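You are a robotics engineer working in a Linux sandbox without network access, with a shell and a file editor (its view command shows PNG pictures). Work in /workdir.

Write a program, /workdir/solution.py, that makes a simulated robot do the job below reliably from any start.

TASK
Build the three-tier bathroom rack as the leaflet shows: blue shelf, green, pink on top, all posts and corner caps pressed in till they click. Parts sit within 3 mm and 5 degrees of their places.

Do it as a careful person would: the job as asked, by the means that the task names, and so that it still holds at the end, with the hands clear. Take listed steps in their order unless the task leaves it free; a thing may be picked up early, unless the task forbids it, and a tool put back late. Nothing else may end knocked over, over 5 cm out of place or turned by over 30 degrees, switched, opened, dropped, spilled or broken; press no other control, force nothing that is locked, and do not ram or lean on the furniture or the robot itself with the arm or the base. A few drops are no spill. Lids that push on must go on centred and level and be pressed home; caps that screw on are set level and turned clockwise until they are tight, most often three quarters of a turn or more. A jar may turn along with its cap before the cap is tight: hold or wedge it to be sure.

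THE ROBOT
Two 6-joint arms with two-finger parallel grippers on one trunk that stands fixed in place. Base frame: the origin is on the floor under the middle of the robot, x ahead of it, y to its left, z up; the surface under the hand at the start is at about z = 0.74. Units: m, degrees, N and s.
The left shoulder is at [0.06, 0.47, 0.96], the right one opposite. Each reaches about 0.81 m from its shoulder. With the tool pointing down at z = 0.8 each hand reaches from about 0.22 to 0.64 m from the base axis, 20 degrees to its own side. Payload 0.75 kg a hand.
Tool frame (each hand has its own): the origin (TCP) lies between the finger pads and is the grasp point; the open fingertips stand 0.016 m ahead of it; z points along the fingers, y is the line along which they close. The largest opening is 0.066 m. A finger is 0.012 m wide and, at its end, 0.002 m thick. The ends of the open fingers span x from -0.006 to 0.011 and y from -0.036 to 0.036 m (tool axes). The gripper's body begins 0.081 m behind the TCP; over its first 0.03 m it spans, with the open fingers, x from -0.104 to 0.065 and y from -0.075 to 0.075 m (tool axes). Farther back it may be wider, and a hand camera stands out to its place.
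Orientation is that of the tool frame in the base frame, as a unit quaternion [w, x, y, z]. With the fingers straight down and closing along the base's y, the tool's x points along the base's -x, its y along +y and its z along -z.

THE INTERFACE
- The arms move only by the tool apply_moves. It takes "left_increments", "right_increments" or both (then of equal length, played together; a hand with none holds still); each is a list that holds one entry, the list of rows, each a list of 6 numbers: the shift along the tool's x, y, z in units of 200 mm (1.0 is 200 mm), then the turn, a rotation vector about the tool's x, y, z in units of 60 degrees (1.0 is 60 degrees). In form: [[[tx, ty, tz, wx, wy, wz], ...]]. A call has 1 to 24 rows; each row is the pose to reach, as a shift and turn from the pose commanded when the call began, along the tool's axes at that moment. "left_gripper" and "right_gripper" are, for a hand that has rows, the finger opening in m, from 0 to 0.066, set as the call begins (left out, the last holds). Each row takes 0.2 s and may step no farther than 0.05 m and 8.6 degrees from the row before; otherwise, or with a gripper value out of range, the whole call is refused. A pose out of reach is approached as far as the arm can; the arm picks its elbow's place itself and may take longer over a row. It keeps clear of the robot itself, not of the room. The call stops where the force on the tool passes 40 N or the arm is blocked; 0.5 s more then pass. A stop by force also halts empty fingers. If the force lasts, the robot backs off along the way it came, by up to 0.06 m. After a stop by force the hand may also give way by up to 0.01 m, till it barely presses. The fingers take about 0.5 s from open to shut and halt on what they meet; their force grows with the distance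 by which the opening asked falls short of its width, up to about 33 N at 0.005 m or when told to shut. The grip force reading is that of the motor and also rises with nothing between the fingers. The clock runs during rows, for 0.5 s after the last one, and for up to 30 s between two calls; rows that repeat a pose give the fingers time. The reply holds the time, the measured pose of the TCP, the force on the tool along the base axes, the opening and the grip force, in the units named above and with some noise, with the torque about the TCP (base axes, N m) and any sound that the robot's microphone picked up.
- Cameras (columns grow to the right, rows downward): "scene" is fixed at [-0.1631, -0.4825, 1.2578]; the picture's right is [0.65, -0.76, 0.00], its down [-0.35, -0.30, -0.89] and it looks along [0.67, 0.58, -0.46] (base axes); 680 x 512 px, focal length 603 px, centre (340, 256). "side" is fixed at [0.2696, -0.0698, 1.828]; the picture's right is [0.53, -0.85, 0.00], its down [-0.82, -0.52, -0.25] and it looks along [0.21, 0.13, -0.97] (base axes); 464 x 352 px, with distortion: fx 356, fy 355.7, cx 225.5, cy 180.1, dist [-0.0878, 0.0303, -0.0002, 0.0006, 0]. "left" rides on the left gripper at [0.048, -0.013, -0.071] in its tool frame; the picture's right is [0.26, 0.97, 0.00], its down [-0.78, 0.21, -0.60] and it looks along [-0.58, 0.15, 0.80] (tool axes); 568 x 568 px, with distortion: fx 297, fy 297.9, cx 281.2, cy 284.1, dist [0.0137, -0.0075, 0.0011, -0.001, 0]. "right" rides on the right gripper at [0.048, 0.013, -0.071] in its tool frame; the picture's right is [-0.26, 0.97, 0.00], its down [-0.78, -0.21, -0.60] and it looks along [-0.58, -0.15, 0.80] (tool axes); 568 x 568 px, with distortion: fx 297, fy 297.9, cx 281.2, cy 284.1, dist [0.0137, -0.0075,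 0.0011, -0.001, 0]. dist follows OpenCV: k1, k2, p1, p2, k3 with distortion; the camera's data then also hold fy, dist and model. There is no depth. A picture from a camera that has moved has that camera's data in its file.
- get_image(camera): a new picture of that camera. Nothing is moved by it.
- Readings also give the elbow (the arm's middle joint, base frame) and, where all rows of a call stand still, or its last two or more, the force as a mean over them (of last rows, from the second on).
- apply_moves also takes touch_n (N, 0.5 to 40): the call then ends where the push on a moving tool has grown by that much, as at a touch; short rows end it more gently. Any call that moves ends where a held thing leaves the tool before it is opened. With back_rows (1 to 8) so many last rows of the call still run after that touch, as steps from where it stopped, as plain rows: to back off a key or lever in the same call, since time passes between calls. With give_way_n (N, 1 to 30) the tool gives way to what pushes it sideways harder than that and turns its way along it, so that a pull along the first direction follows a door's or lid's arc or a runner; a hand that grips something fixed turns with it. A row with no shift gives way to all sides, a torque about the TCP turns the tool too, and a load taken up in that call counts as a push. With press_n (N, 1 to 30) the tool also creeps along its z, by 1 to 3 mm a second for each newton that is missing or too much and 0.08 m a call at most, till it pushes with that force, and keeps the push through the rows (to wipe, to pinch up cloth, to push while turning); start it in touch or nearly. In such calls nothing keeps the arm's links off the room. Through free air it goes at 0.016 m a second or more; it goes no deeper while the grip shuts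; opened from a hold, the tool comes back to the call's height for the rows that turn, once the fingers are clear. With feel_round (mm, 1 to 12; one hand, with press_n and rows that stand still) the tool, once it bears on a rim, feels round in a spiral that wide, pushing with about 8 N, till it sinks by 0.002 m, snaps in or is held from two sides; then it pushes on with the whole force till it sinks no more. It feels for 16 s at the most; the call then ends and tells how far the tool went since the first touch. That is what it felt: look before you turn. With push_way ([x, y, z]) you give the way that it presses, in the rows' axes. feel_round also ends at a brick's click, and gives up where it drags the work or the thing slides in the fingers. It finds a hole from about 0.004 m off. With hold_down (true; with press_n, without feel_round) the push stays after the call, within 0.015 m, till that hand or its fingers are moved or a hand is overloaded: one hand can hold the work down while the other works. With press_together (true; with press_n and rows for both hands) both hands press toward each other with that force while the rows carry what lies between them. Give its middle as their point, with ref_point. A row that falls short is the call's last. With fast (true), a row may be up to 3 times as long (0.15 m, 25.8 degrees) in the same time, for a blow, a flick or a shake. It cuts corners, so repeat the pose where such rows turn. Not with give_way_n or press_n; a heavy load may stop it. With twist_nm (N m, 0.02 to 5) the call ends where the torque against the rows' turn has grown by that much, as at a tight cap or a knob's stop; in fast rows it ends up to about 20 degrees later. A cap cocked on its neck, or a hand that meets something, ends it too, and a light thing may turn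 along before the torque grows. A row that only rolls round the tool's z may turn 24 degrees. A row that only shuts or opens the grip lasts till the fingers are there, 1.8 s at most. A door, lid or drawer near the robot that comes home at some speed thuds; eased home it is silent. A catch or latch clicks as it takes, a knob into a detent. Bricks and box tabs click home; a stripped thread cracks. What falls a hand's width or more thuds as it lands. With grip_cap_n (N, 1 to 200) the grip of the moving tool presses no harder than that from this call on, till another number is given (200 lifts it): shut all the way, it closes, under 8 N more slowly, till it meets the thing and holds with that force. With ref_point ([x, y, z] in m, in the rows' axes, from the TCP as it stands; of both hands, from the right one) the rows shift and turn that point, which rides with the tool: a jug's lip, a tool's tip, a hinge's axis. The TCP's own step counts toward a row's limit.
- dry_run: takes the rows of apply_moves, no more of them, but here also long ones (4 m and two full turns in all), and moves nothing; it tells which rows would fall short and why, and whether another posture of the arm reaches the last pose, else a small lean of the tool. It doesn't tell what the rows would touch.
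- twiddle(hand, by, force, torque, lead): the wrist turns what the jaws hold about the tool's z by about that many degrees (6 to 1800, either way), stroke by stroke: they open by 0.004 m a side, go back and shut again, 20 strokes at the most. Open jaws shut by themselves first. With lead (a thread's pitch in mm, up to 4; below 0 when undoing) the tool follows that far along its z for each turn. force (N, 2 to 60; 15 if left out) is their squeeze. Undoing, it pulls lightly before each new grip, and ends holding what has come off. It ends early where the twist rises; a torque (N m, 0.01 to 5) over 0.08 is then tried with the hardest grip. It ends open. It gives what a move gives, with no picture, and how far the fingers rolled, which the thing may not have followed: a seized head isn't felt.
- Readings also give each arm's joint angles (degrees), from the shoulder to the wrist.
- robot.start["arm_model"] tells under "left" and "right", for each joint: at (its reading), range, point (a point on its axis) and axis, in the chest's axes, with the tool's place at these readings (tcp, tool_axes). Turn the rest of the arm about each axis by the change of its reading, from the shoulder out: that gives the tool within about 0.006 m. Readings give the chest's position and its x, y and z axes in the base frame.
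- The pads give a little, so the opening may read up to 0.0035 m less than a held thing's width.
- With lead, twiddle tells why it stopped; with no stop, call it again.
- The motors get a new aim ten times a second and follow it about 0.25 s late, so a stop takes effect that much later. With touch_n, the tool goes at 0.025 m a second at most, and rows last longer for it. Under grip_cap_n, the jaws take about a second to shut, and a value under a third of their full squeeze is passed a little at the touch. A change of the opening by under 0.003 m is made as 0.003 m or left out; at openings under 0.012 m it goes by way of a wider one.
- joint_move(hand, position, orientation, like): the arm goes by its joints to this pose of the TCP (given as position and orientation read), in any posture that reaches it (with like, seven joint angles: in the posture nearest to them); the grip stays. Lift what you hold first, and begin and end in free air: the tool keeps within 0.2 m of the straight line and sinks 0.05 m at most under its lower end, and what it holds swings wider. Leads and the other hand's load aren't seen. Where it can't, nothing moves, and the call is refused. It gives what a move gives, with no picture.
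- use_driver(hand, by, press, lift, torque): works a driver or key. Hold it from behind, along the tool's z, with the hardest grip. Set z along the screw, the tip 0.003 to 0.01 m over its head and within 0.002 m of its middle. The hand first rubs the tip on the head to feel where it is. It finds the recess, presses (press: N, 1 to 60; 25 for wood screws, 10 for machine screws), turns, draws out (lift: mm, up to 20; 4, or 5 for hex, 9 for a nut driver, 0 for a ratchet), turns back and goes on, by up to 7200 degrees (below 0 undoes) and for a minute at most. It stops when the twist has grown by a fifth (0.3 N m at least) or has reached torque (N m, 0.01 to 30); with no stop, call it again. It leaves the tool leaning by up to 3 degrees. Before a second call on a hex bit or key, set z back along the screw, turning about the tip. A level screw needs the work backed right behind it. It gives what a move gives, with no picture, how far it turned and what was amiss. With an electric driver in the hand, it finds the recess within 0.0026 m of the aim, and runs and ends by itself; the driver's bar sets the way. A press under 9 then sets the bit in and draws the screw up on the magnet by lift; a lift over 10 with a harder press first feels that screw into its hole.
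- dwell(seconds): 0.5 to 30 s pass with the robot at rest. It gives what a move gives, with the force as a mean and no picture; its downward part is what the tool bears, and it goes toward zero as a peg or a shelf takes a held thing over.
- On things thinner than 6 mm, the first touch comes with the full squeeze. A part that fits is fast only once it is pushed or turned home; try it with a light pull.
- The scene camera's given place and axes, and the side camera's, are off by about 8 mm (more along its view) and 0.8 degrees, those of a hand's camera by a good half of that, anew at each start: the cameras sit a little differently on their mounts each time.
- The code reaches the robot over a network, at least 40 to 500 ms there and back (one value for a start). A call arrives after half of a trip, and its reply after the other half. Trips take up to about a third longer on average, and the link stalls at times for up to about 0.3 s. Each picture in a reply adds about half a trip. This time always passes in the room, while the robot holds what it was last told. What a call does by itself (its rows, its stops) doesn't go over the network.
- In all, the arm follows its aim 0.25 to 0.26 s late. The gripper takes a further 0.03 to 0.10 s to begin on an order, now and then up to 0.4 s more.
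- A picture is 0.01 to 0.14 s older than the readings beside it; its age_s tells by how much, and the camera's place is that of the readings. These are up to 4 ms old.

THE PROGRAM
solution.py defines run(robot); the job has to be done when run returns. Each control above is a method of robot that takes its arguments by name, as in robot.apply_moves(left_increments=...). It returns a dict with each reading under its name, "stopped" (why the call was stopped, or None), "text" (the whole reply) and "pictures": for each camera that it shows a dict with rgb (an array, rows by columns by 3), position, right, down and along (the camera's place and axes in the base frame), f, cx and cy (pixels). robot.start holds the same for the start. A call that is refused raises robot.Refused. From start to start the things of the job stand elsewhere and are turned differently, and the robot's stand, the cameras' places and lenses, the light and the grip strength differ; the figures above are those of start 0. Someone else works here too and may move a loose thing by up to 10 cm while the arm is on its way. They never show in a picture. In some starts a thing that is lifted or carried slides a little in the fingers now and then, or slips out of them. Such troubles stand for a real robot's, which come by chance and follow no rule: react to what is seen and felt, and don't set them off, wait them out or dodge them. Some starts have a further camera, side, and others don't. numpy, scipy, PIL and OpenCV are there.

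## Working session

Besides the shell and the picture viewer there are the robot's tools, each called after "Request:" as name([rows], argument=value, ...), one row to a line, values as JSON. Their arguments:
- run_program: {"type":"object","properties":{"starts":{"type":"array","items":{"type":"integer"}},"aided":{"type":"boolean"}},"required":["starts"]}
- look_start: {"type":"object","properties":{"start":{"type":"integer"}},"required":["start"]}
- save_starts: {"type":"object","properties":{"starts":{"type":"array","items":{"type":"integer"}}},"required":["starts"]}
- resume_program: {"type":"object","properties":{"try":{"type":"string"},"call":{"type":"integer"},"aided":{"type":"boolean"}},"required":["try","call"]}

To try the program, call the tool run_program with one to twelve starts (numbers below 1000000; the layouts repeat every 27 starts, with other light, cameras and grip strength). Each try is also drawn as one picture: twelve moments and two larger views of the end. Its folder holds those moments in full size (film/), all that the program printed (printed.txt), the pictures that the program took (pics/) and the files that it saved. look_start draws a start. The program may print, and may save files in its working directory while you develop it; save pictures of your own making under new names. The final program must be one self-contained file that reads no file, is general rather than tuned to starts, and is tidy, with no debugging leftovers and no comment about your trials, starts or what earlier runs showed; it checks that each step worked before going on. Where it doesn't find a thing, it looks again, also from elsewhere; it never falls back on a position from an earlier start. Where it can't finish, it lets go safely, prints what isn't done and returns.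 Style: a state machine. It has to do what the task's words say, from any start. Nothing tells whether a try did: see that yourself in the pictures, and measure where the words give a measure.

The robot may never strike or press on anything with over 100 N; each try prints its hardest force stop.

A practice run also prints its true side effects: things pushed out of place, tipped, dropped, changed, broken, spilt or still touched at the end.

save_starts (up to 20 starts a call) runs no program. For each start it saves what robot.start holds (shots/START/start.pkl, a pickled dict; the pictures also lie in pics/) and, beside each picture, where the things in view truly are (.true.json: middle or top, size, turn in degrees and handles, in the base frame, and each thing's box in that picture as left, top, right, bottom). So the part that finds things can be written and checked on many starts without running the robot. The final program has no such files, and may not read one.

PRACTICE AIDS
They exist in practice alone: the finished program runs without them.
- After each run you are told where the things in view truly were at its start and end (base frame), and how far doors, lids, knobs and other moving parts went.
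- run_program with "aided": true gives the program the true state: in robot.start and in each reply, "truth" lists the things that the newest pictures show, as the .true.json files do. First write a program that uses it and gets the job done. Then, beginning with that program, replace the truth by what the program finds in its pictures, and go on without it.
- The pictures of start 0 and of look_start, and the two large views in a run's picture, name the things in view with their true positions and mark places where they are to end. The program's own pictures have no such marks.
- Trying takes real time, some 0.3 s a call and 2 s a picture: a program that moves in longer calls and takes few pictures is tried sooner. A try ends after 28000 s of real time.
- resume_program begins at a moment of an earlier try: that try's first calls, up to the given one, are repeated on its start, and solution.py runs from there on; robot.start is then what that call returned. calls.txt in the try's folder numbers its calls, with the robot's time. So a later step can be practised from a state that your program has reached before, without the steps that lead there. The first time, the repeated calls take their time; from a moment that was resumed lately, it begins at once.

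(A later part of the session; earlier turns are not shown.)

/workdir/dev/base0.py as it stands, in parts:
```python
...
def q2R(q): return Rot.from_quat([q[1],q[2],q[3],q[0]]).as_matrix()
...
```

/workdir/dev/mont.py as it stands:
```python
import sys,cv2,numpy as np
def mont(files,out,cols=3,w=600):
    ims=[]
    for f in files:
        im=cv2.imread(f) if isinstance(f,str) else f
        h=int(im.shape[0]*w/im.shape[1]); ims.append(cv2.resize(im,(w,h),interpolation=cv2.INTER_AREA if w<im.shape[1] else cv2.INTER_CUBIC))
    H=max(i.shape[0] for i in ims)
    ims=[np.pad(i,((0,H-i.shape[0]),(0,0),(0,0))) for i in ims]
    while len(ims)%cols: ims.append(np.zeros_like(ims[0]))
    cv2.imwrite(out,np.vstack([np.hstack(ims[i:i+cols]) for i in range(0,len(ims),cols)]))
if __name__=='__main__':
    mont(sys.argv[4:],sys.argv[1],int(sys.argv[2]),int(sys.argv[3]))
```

View /workdir/v/a.png

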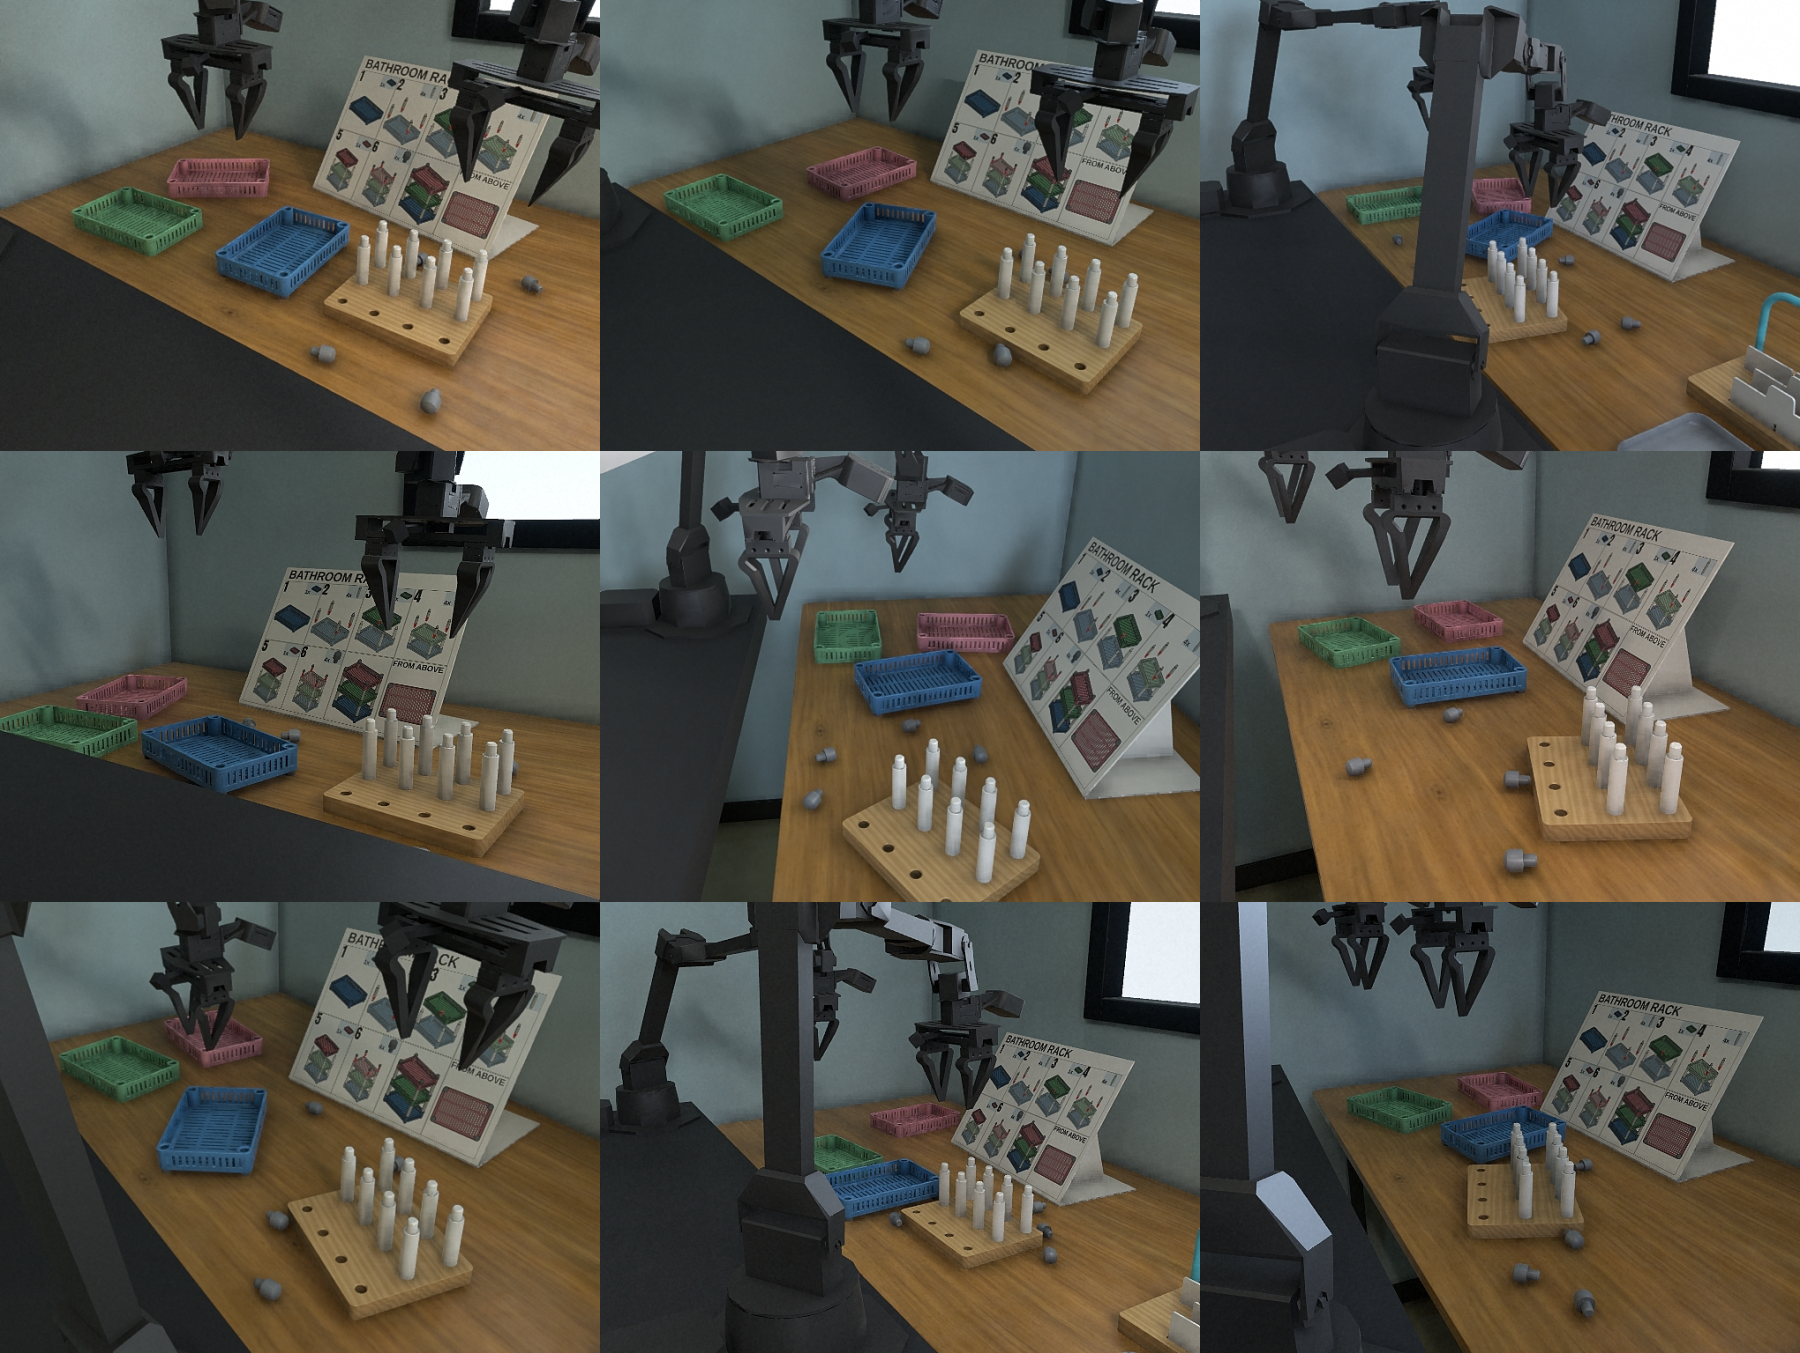

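View /workdir/v/b.png

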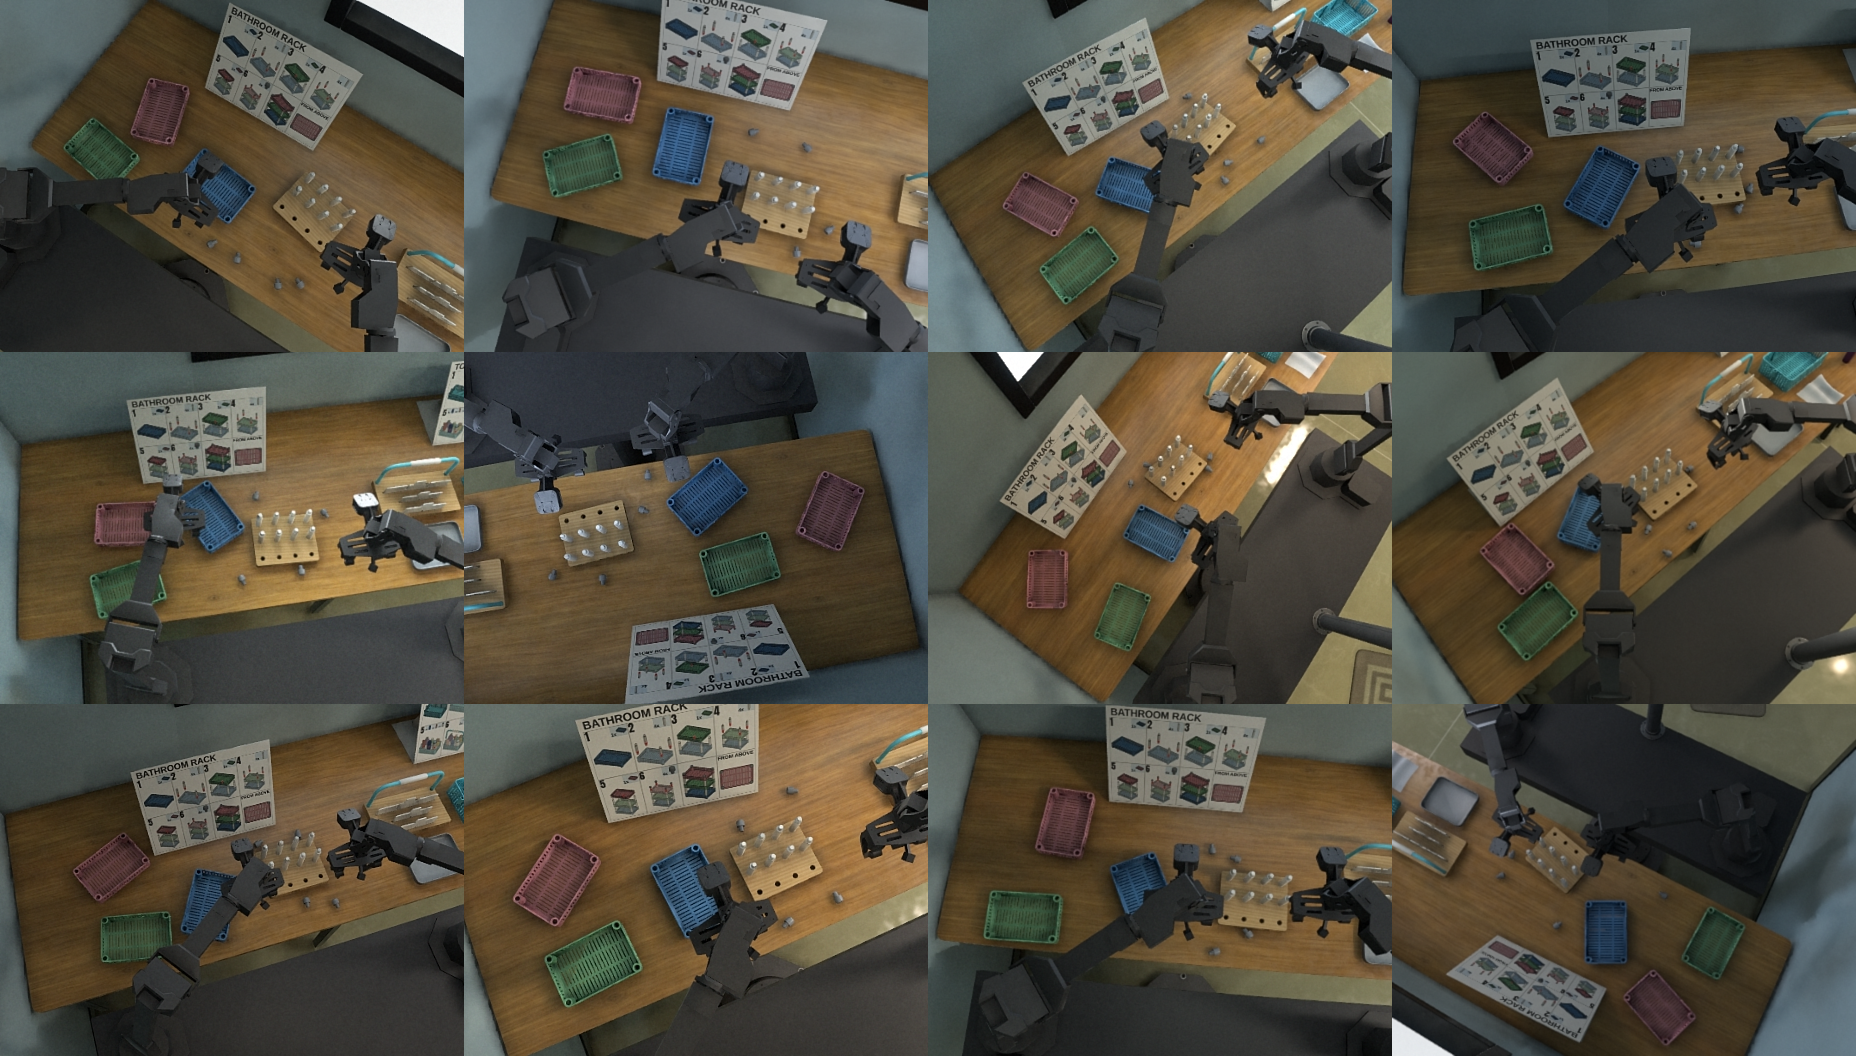

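```bash
cd /workdir/runs/005_start0/pics; python3 /workdir/dev/mont.py /workdir/v/a.png 3 568 $(ls *_left.png | sed -n 2,10p);  python3 /workdir/dev/mont.py /workdir/v/b.png 3 568 $(ls *_left.png | sed -n 11,13p) $(ls *_right.png | sed -n 2,7p)
```

```text
(no output)
```

View /workdir/v/a.png

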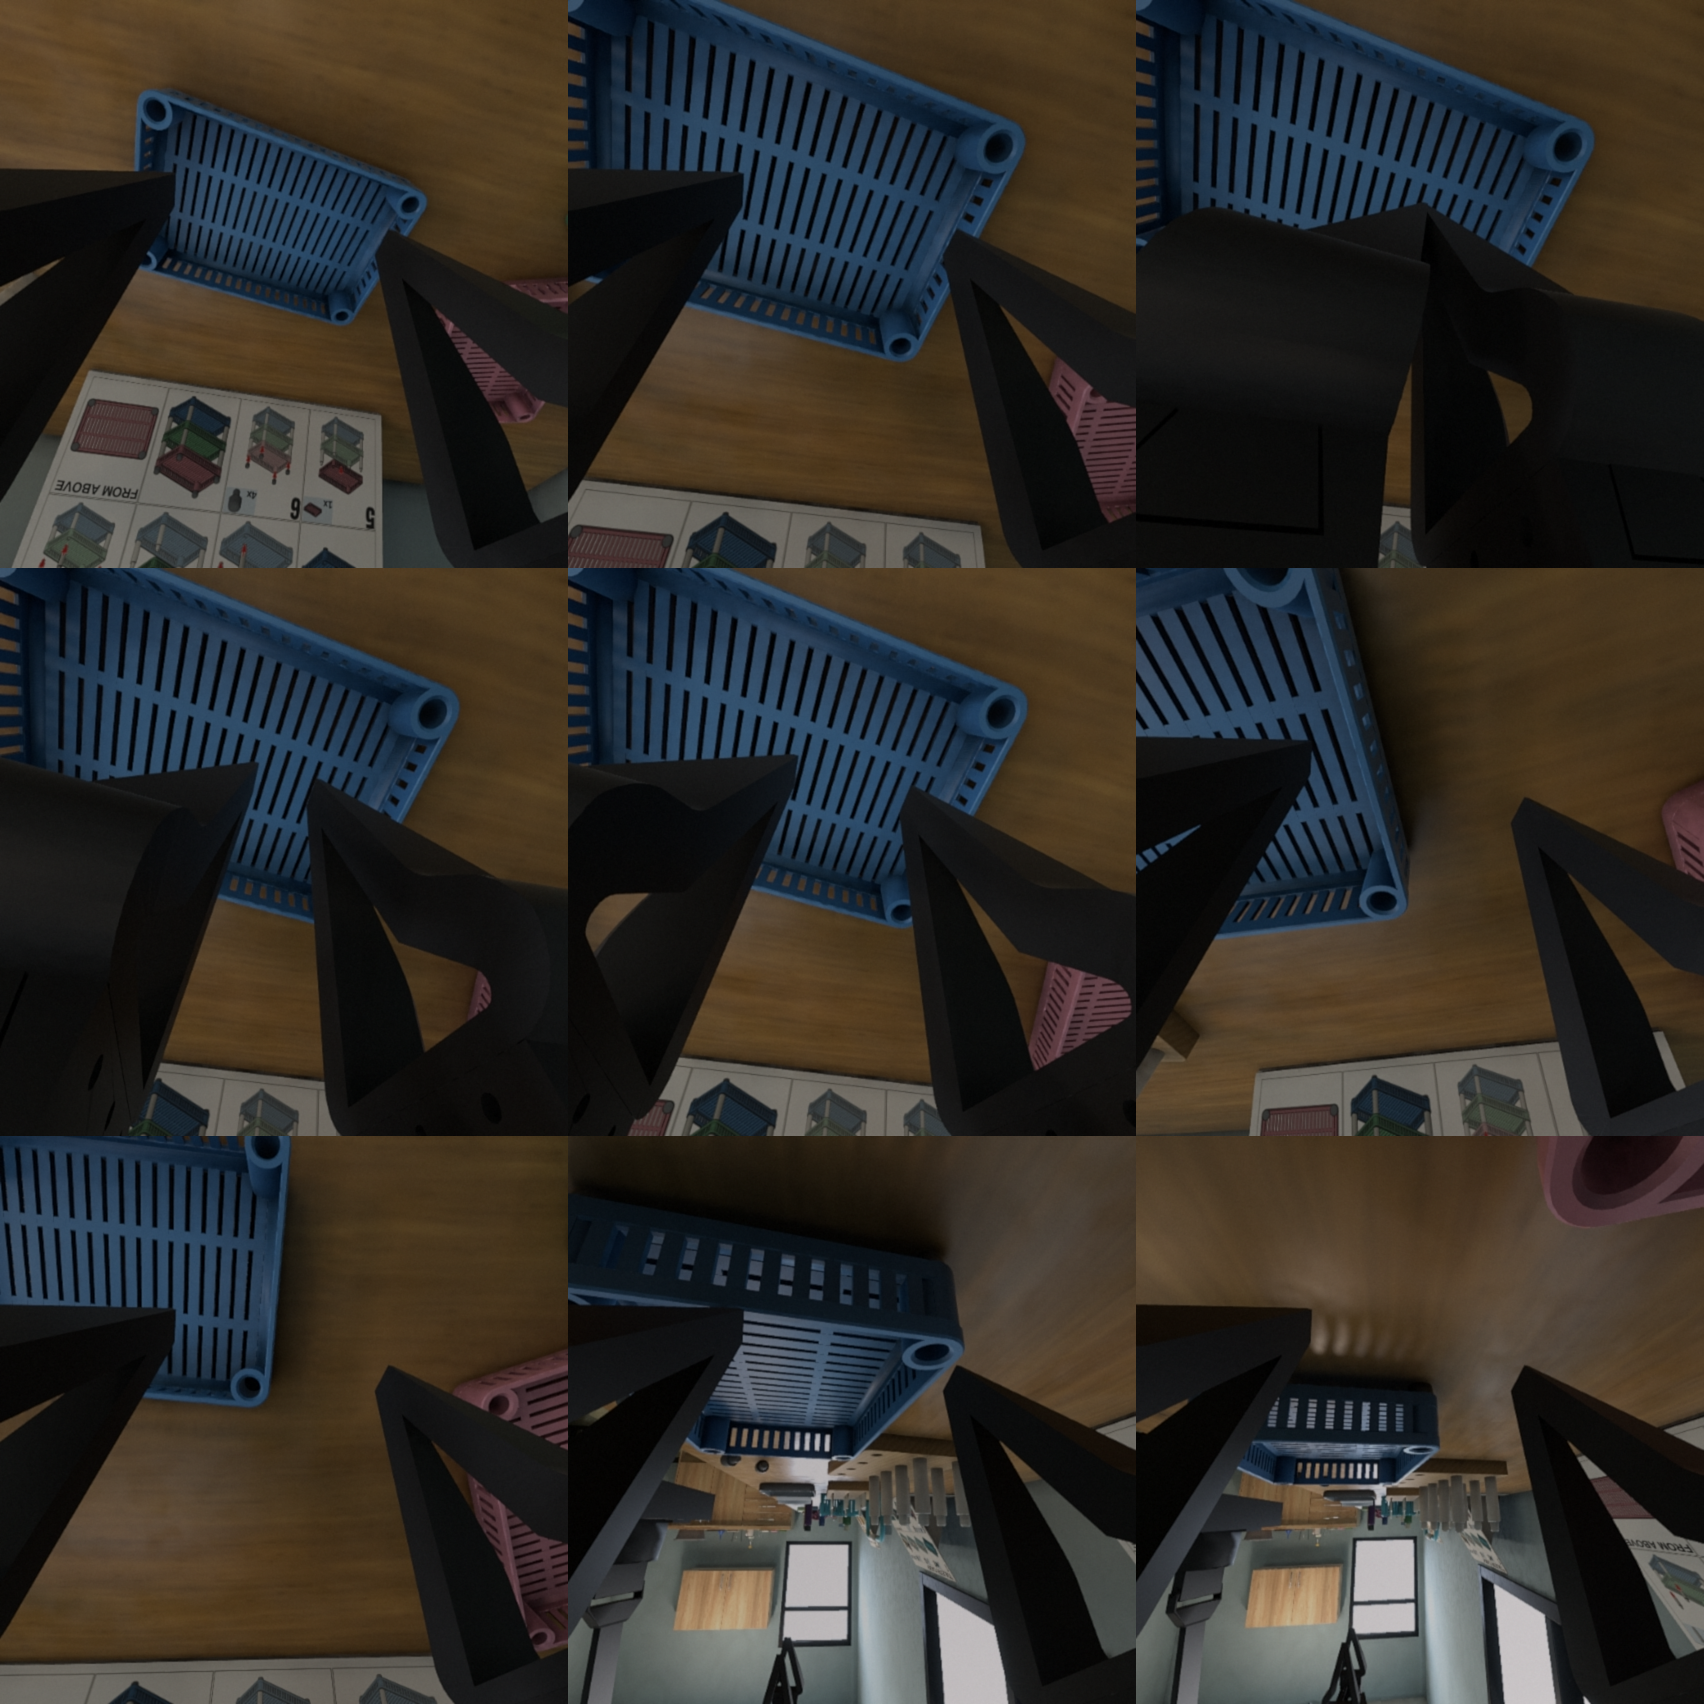

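View /workdir/v/b.png

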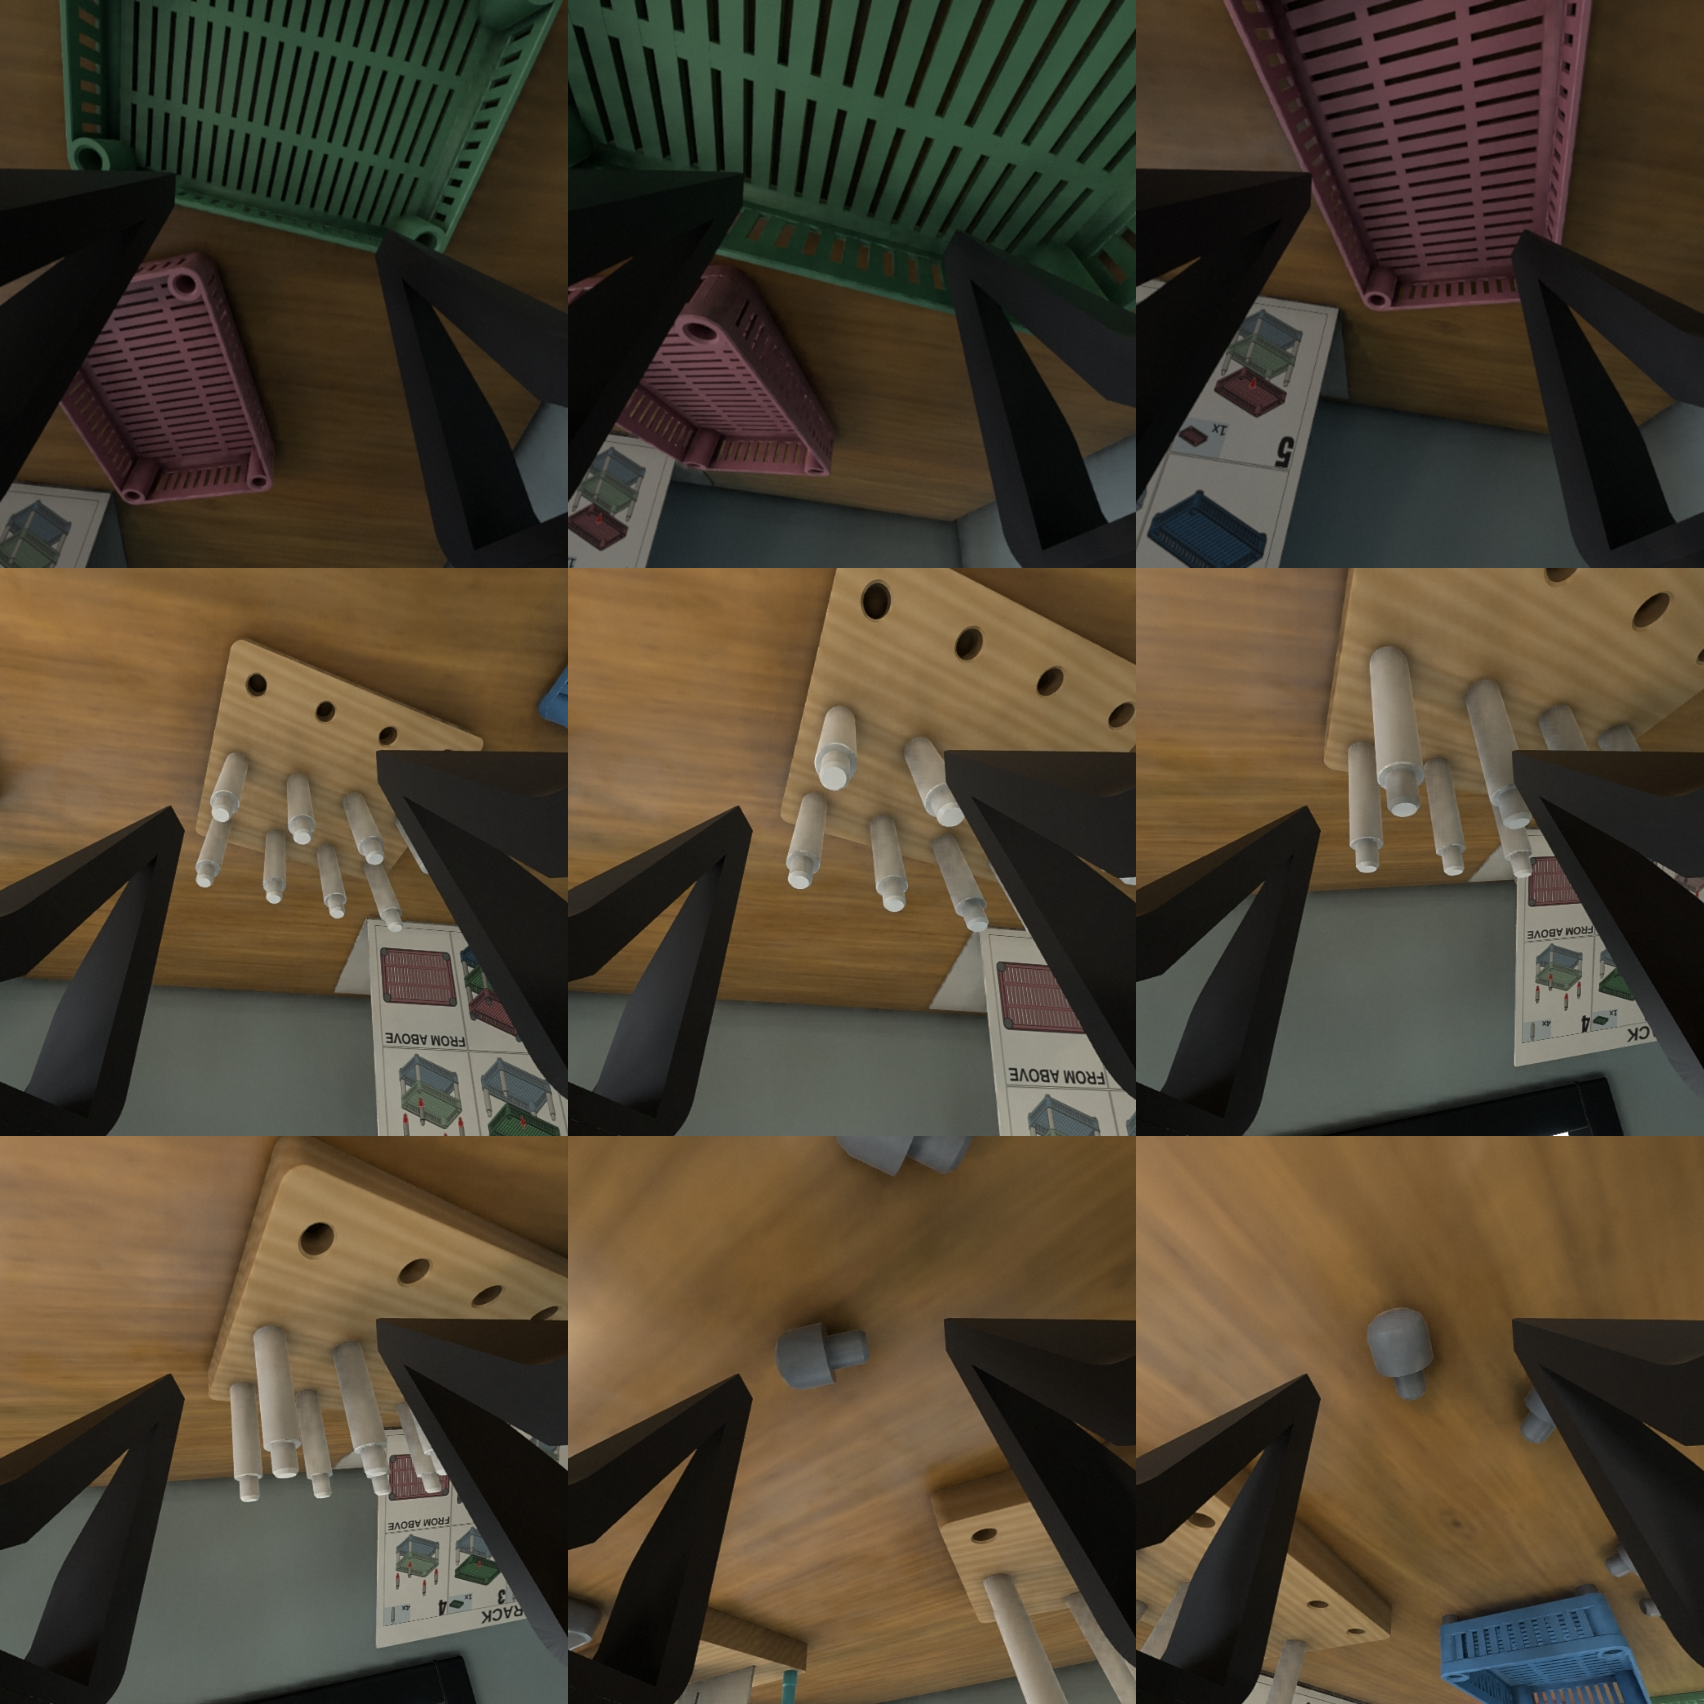

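```bash
cd /workdir; cat > dev/crop.py <<'E'
import cv2,numpy as np,sys
def crop(f,x,y,w,h,s=4,gain=None):
    im=cv2.imread(f) if isinstance(f,str) else f
    c=im[max(y,0):y+h,max(x,0):x+w].astype(np.float32)
    g=gain or 230/np.percentile(c.max(2),99)
    c=np.clip(c*g,0,255).astype(np.uint8)
    return cv2.resize(c,None,fx=s,fy=s,interpolation=cv2.INTER_CUBIC)
E
python3 - <<'E'
import sys; sys.path.insert(0,'dev')
from crop import *; from mont import mont
d='runs/005_start0/pics/'
mont([crop(d+'004_left.png',340,90,140,140),crop(d+'014_left.png',170,250,140,140),crop(d+'019_left.png',280,110,140,140),crop(d+'035_right.png',200,120,140,140),crop(d+'037_right.png',200,120,140,140),crop(d+'043_right.png',185,150,140,140)],'v/a.png',3,600)
cv2.imwrite('v/b.png',crop(d+'002_left.png',120,70,330,270,5))
E
```

```text
(no output)
```

View /workdir/v/a.png

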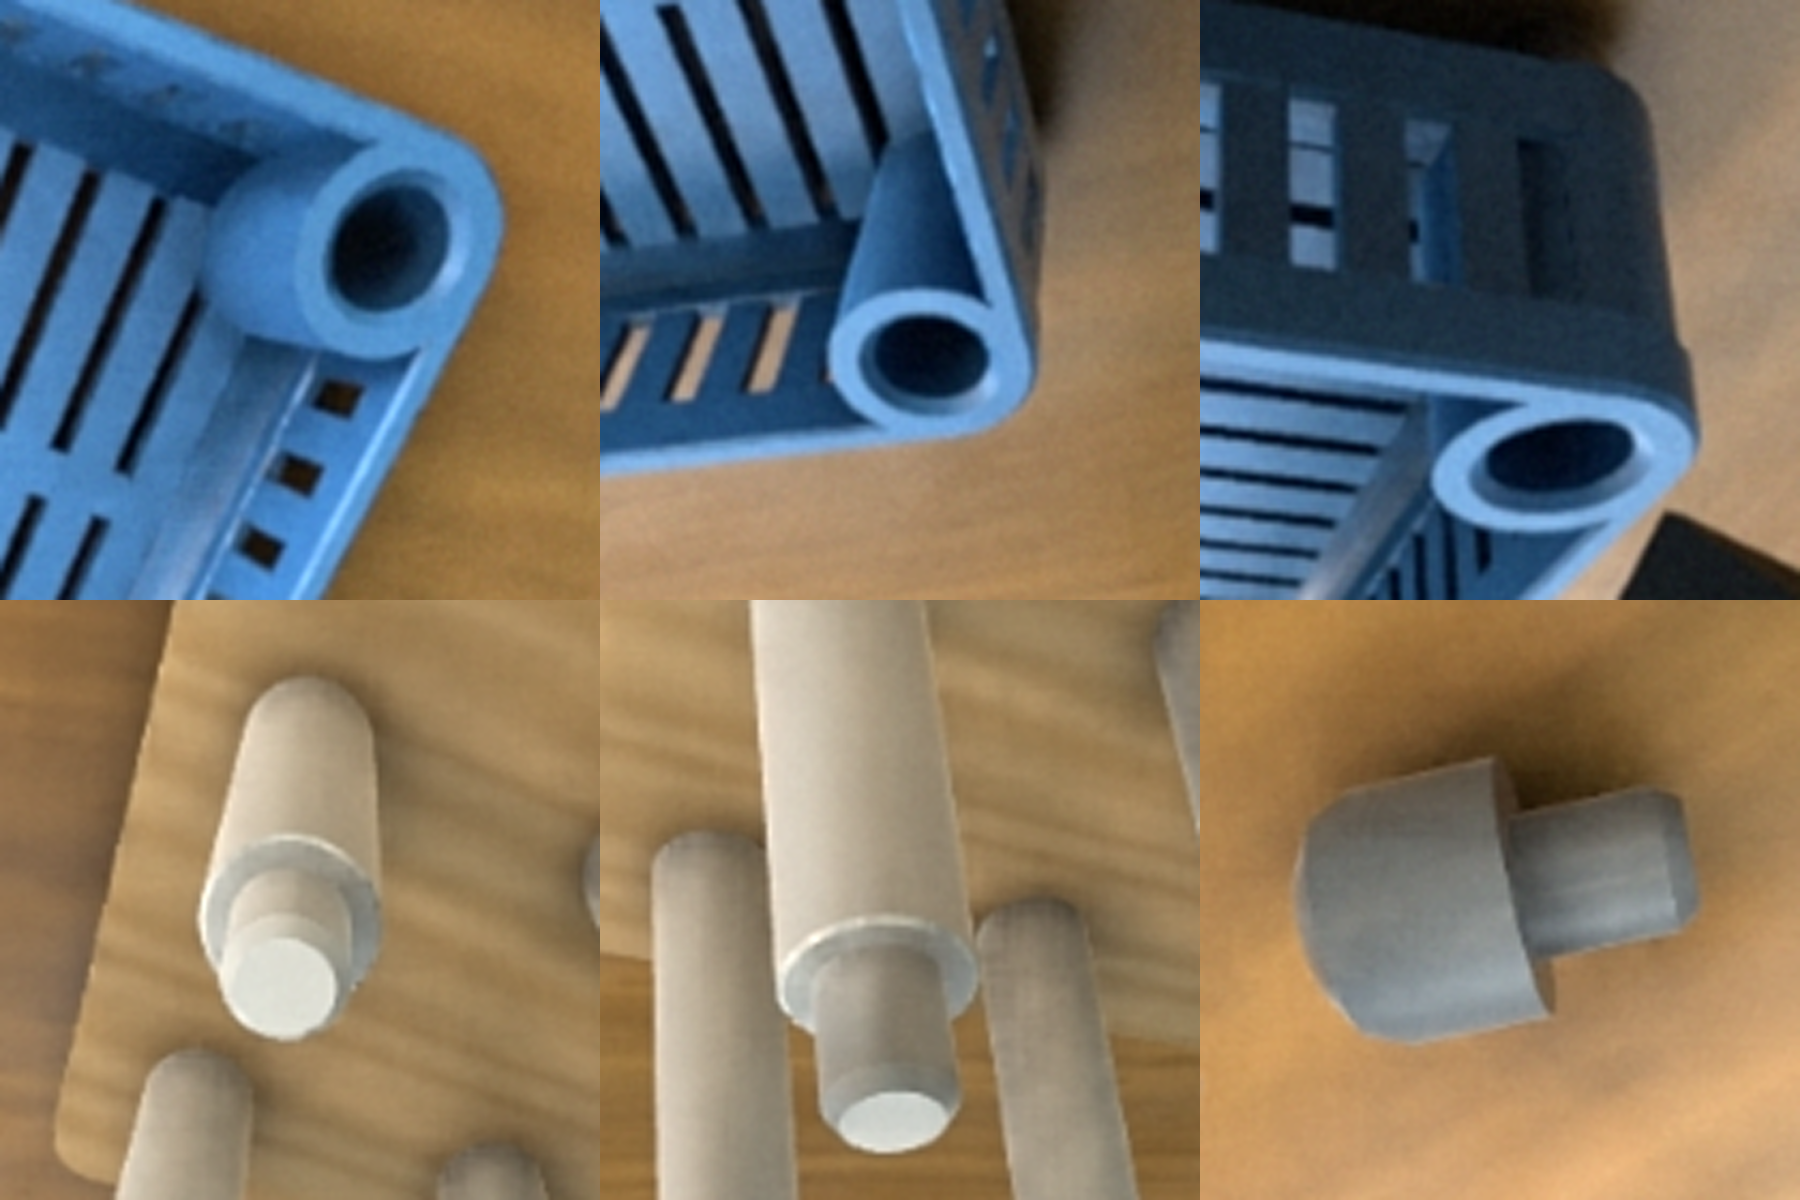

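View /workdir/v/b.png

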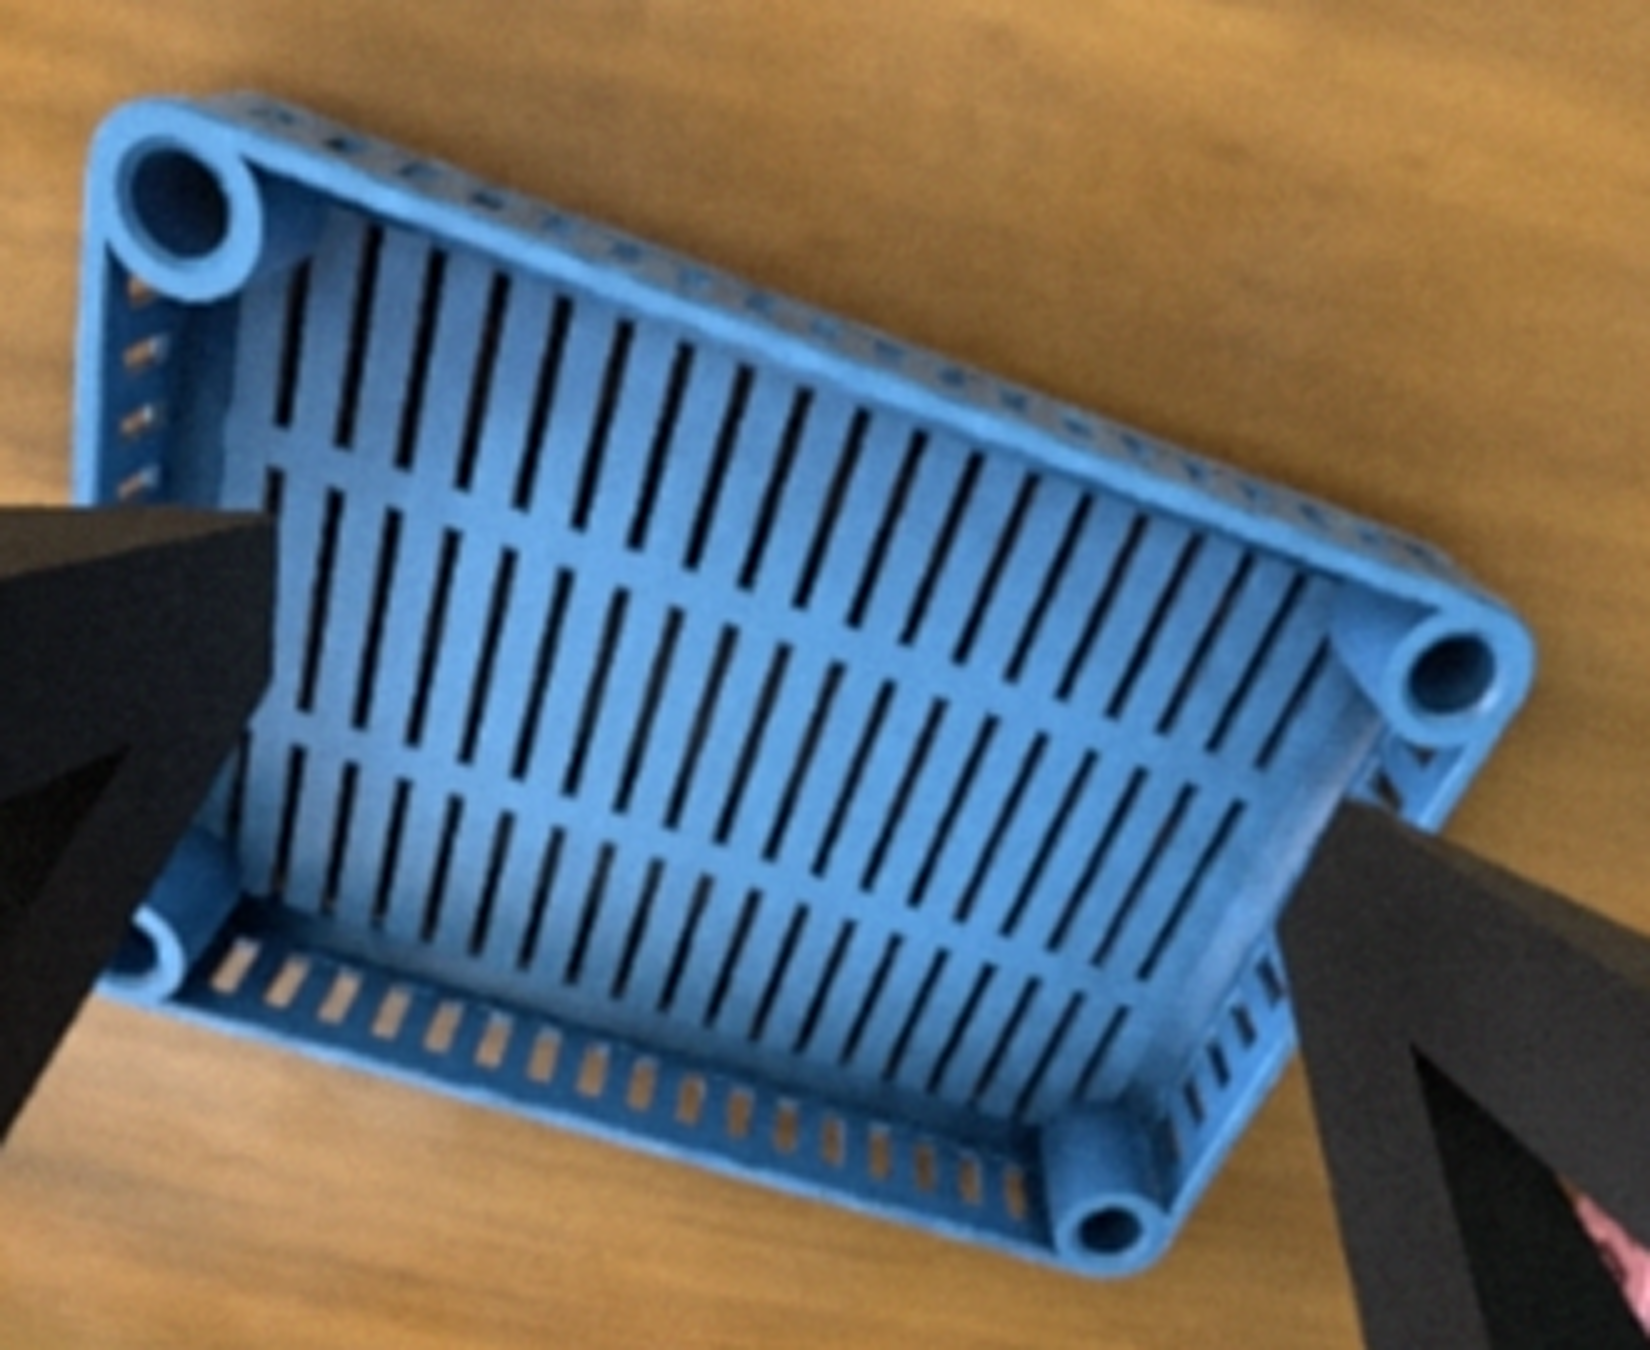

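```bash
cd /workdir; python3 dev/mont.py v/a.png 5 380 shots/{1,2,3,4,5,6,7,8,9,10}/pics/000_left.png shots/{1,2,3,4,5,6,7,8,9,10}/pics/000_right.png; python3 - <<'E'
import pickle,sys
sys.path.insert(0,'dev')
from base0 import *
for s in range(0,27,3):
    st=pickle.load(open(f'shots/{s}/start.pkl','rb'))
    for h in('left','right'):
        p=st['pictures'][h];R=q2R(st[h+'_orientation']);t=np.array(st[h+'_position'])
        print(s,h,R.T@(p['position']-t),R.T@p['right'],R.T@p['along'],p['f'],p['cx'],p['cy'],p['dist'])
E
ls -la --time-style=full-iso runs/005_start0/ runs/005_start0/pics | head -40
```

```text
0 left [ 0.0477 -0.0128 -0.0709] [ 0.2568  0.9665 -0.0012] [-0.5766  0.1542  0.8023] 297.0 281.2 284.1 [ 0.0137 -0.0075  0.0011 -0.001   0.    ]
0 right [ 0.048   0.0132 -0.0703] [-0.2556  0.9668 -0.0003] [-0.576  -0.152   0.8031] 297.0 281.2 284.1 [ 0.0137 -0.0075  0.0011 -0.001   0.    ]
3 left [ 0.0482 -0.0128 -0.0708] [ 0.2543  0.9671 -0.0004] [-0.577   0.1521  0.8024] 297.0 281.2 284.1 [ 0.0137 -0.0075  0.0011 -0.001   0.    ]
3 right [ 0.0475  0.0125 -0.0705] [-0.2575  0.9662  0.0011] [-0.5771 -0.1547  0.8019] 297.0 281.2 284.1 [ 0.0137 -0.0075  0.0011 -0.001   0.    ]
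6 left [ 0.048  -0.0127 -0.0707] [ 0.2544  0.9672 -0.0004] [-0.5741  0.1513  0.8047] 297.0 281.2 284.1 [ 0.0137 -0.0075  0.0011 -0.001   0.    ]
6 right [ 0.0477  0.0132 -0.0706] [-0.2565  0.9665  0.0009] [-0.5748 -0.1532  0.8038] 297.0 281.2 284.1 [ 0.0137 -0.0075  0.0011 -0.001   0.    ]
9 left [ 0.0483 -0.0135 -0.0706] [0.2567 0.9666 0.0006] [-0.5759  0.1525  0.8031] 297.0 281.2 284.1 [ 0.0137 -0.0075  0.0011 -0.001   0.    ]
9 right [ 0.0475  0.0124 -0.0701] [-0.2544  0.9671  0.0021] [-0.576  -0.1532  0.8029] 297.0 281.2 284.1 [ 0.0137 -0.0075  0.0011 -0.001   0.    ]
12 left [ 0.0477 -0.0133 -0.071 ] [ 0.2569  0.9665 -0.0012] [-0.5764  0.1541  0.8025] 297.0 281.2 284.1 [ 0.0137 -0.0075  0.0011 -0.001   0.    ]
12 right [ 0.0476  0.0129 -0.0704] [-0.2565  0.9665 -0.0014] [-0.5778 -0.1521  0.8018] 297.0 281.2 284.1 [ 0.0137 -0.0075  0.0011 -0.001   0.    ]
15 left [ 0.0484 -0.0131 -0.0705] [0.2557 0.9667 0.0003] [-0.5784  0.1528  0.8013] 297.0 281.2 284.1 [ 0.0137 -0.0075  0.0011 -0.001   0.    ]
15 right [ 0.048   0.0122 -0.0704] [-0.256   0.9667 -0.0015] [-0.5768 -0.1515  0.8027] 297.0 281.2 284.1 [ 0.0137 -0.0075  0.0011 -0.001   0.    ]
18 left [ 0.0486 -0.0125 -0.0708] [ 0.2561  0.9667 -0.0009] [-0.5784  0.154   0.8011] 297.0 281.2 284.1 [ 0.0137 -0.0075  0.0011 -0.001   0.    ]
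18 right [ 0.0483  0.0122 -0.0705] [-0.2561  0.9667 -0.0001] [-0.578  -0.153   0.8016] 297.0 281.2 284.1 [ 0.0137 -0.0075  0.0011 -0.001   0.    ]
21 left [ 0.0484 -0.0127 -0.0706] [0.2536 0.9672 0.0003] [-0.5765  0.151   0.8029] 297.0 281.2 284.1 [ 0.0137 -0.0075  0.0011 -0.001   0.    ]
21 right [ 0.0482  0.0122 -0.0703] [-0.2563  0.9666  0.0013] [-0.5772 -0.1542  0.8019] 297.0 281.2 284.1 [ 0.0137 -0.0075  0.0011 -0.001   0.    ]
24 left [ 0.048  -0.0128 -0.0706] [ 0.2566  0.9665 -0.0014] [-0.5773  0.1545  0.8018] 297.0 281.2 284.1 [ 0.0137 -0.0075  0.0011 -0.001   0.    ]
24 right [ 0.0481  0.0132 -0.0705] [-0.2558  0.9668 -0.0012] [-0.5762 -0.1514  0.8032] 297.0 281.2 284.1 [ 0.0137 -0.0075  0.0011 -0.001   0.    ]
runs/005_start0/:
total 21708
drwxr-xr-x 4 agent agent     4096 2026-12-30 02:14:55.085743929 +0000 .
drwxr-xr-x 5 agent agent     4096 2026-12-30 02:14:09.189742252 +0000 ..
-rw-r--r-- 1 agent agent      805 1970-01-01 00:00:00.000000000 +0000 calls.txt
drwxr-xr-x 2 agent agent     4096 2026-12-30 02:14:55.077743929 +0000 film
-rw-r--r-- 1 agent agent  1154068 1970-01-01 00:00:00.000000000 +0000 film.png
-rw-r--r-- 1 agent agent 21041703 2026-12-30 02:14:45.337743573 +0000 log.pkl
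drwxr-xr-x 2 agent agent     4096 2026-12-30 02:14:44.283753312 +0000 pics
-rw-r--r-- 1 agent agent     3639 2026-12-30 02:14:45.302160191 +0000 printed.txt
-rw-r--r-- 1 agent agent     3213 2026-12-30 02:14:09.197277613 +0000 solution.py

runs/005_start0/pics:
total 8052
drwxr-xr-x 2 agent agent   4096 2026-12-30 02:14:44.283753312 +0000 .
drwxr-xr-x 4 agent agent   4096 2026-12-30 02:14:55.085743929 +0000 ..
-rw-r--r-- 1 agent agent    275 1970-01-01 00:00:00.000000000 +0000 000_left.json
-rw-r--r-- 1 agent agent 381762 1970-01-01 00:00:00.000000000 +0000 000_left.png
-rw-r--r-- 1 agent agent    278 1970-01-01 00:00:00.000000000 +0000 000_right.json
-rw-r--r-- 1 agent agent 369587 1970-01-01 00:00:00.000000000 +0000 000_right.png
-rw-r--r-- 1 agent agent    198 1970-01-01 00:00:00.000000000 +0000 000_scene.json
-rw-r--r-- 1 agent agent 507536 1970-01-01 00:00:00.000000000 +0000 000_scene.png
-rw-r--r-- 1 agent agent    276 1970-01-01 00:00:00.000000000 +0000 000_side.json
-rw-r--r-- 1 agent agent 246110 1970-01-01 00:00:00.000000000 +0000 000_side.png
-rw-r--r-- 1 agent agent    277 1970-01-01 00:00:00.000000000 +0000 002_left.json
-rw-r--r-- 1 agent agent 383983 1970-01-01 00:00:00.000000000 +0000 002_left.png
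-rw-r--r-- 1 agent agent    276 1970-01-01 00:00:00.000000000 +0000 004_left.json
-rw-r--r-- 1 agent agent 377582 1970-01-01 00:00:00.000000000 +0000 004_left.png
-rw-r--r-- 1 agent agent    275 1970-01-01 00:00:00.000000000 +0000 007_left.json
-rw-r--r-- 1 agent agent 344173 1970-01-01 00:00:00.000000000 +0000 007_left.png
-rw-r--r-- 1 agent agent    275 1970-01-01 00:00:00.000000000 +0000 009_left.json
-rw-r--r-- 1 agent agent 359733 1970-01-01 00:00:00.000000000 +0000 009_left.png
-rw-r--r-- 1 agent agent    275 1970-01-01 00:00:00.000000000 +0000 012_left.json
-rw-r--r-- 1 agent agent 375679 1970-01-01 00:00:00.000000000 +0000 012_left.png
-rw-r--r-- 1 agent agent    277 1970-01-01 00:00:00.000000000 +0000 014_left.json
-rw-r--r-- 1 agent agent 363972 1970-01-01 00:00:00.000000000 +0000 014_left.png
-rw-r--r-- 1 agent agent    276 1970-01-01 00:00:00.000000000 +0000 016_left.json
-rw-r--r-- 1 agent agent 345219 1970-01-01 00:00:00.000000000 +0000 016_left.png
-rw-r--r-- 1 agent agent    277 1970-01-01 00:00:00.000000000 +0000 019_left.json
-rw-r--r-- 1 agent agent 365661 1970-01-01 00:00:00.000000000 +0000 019_left.png
```

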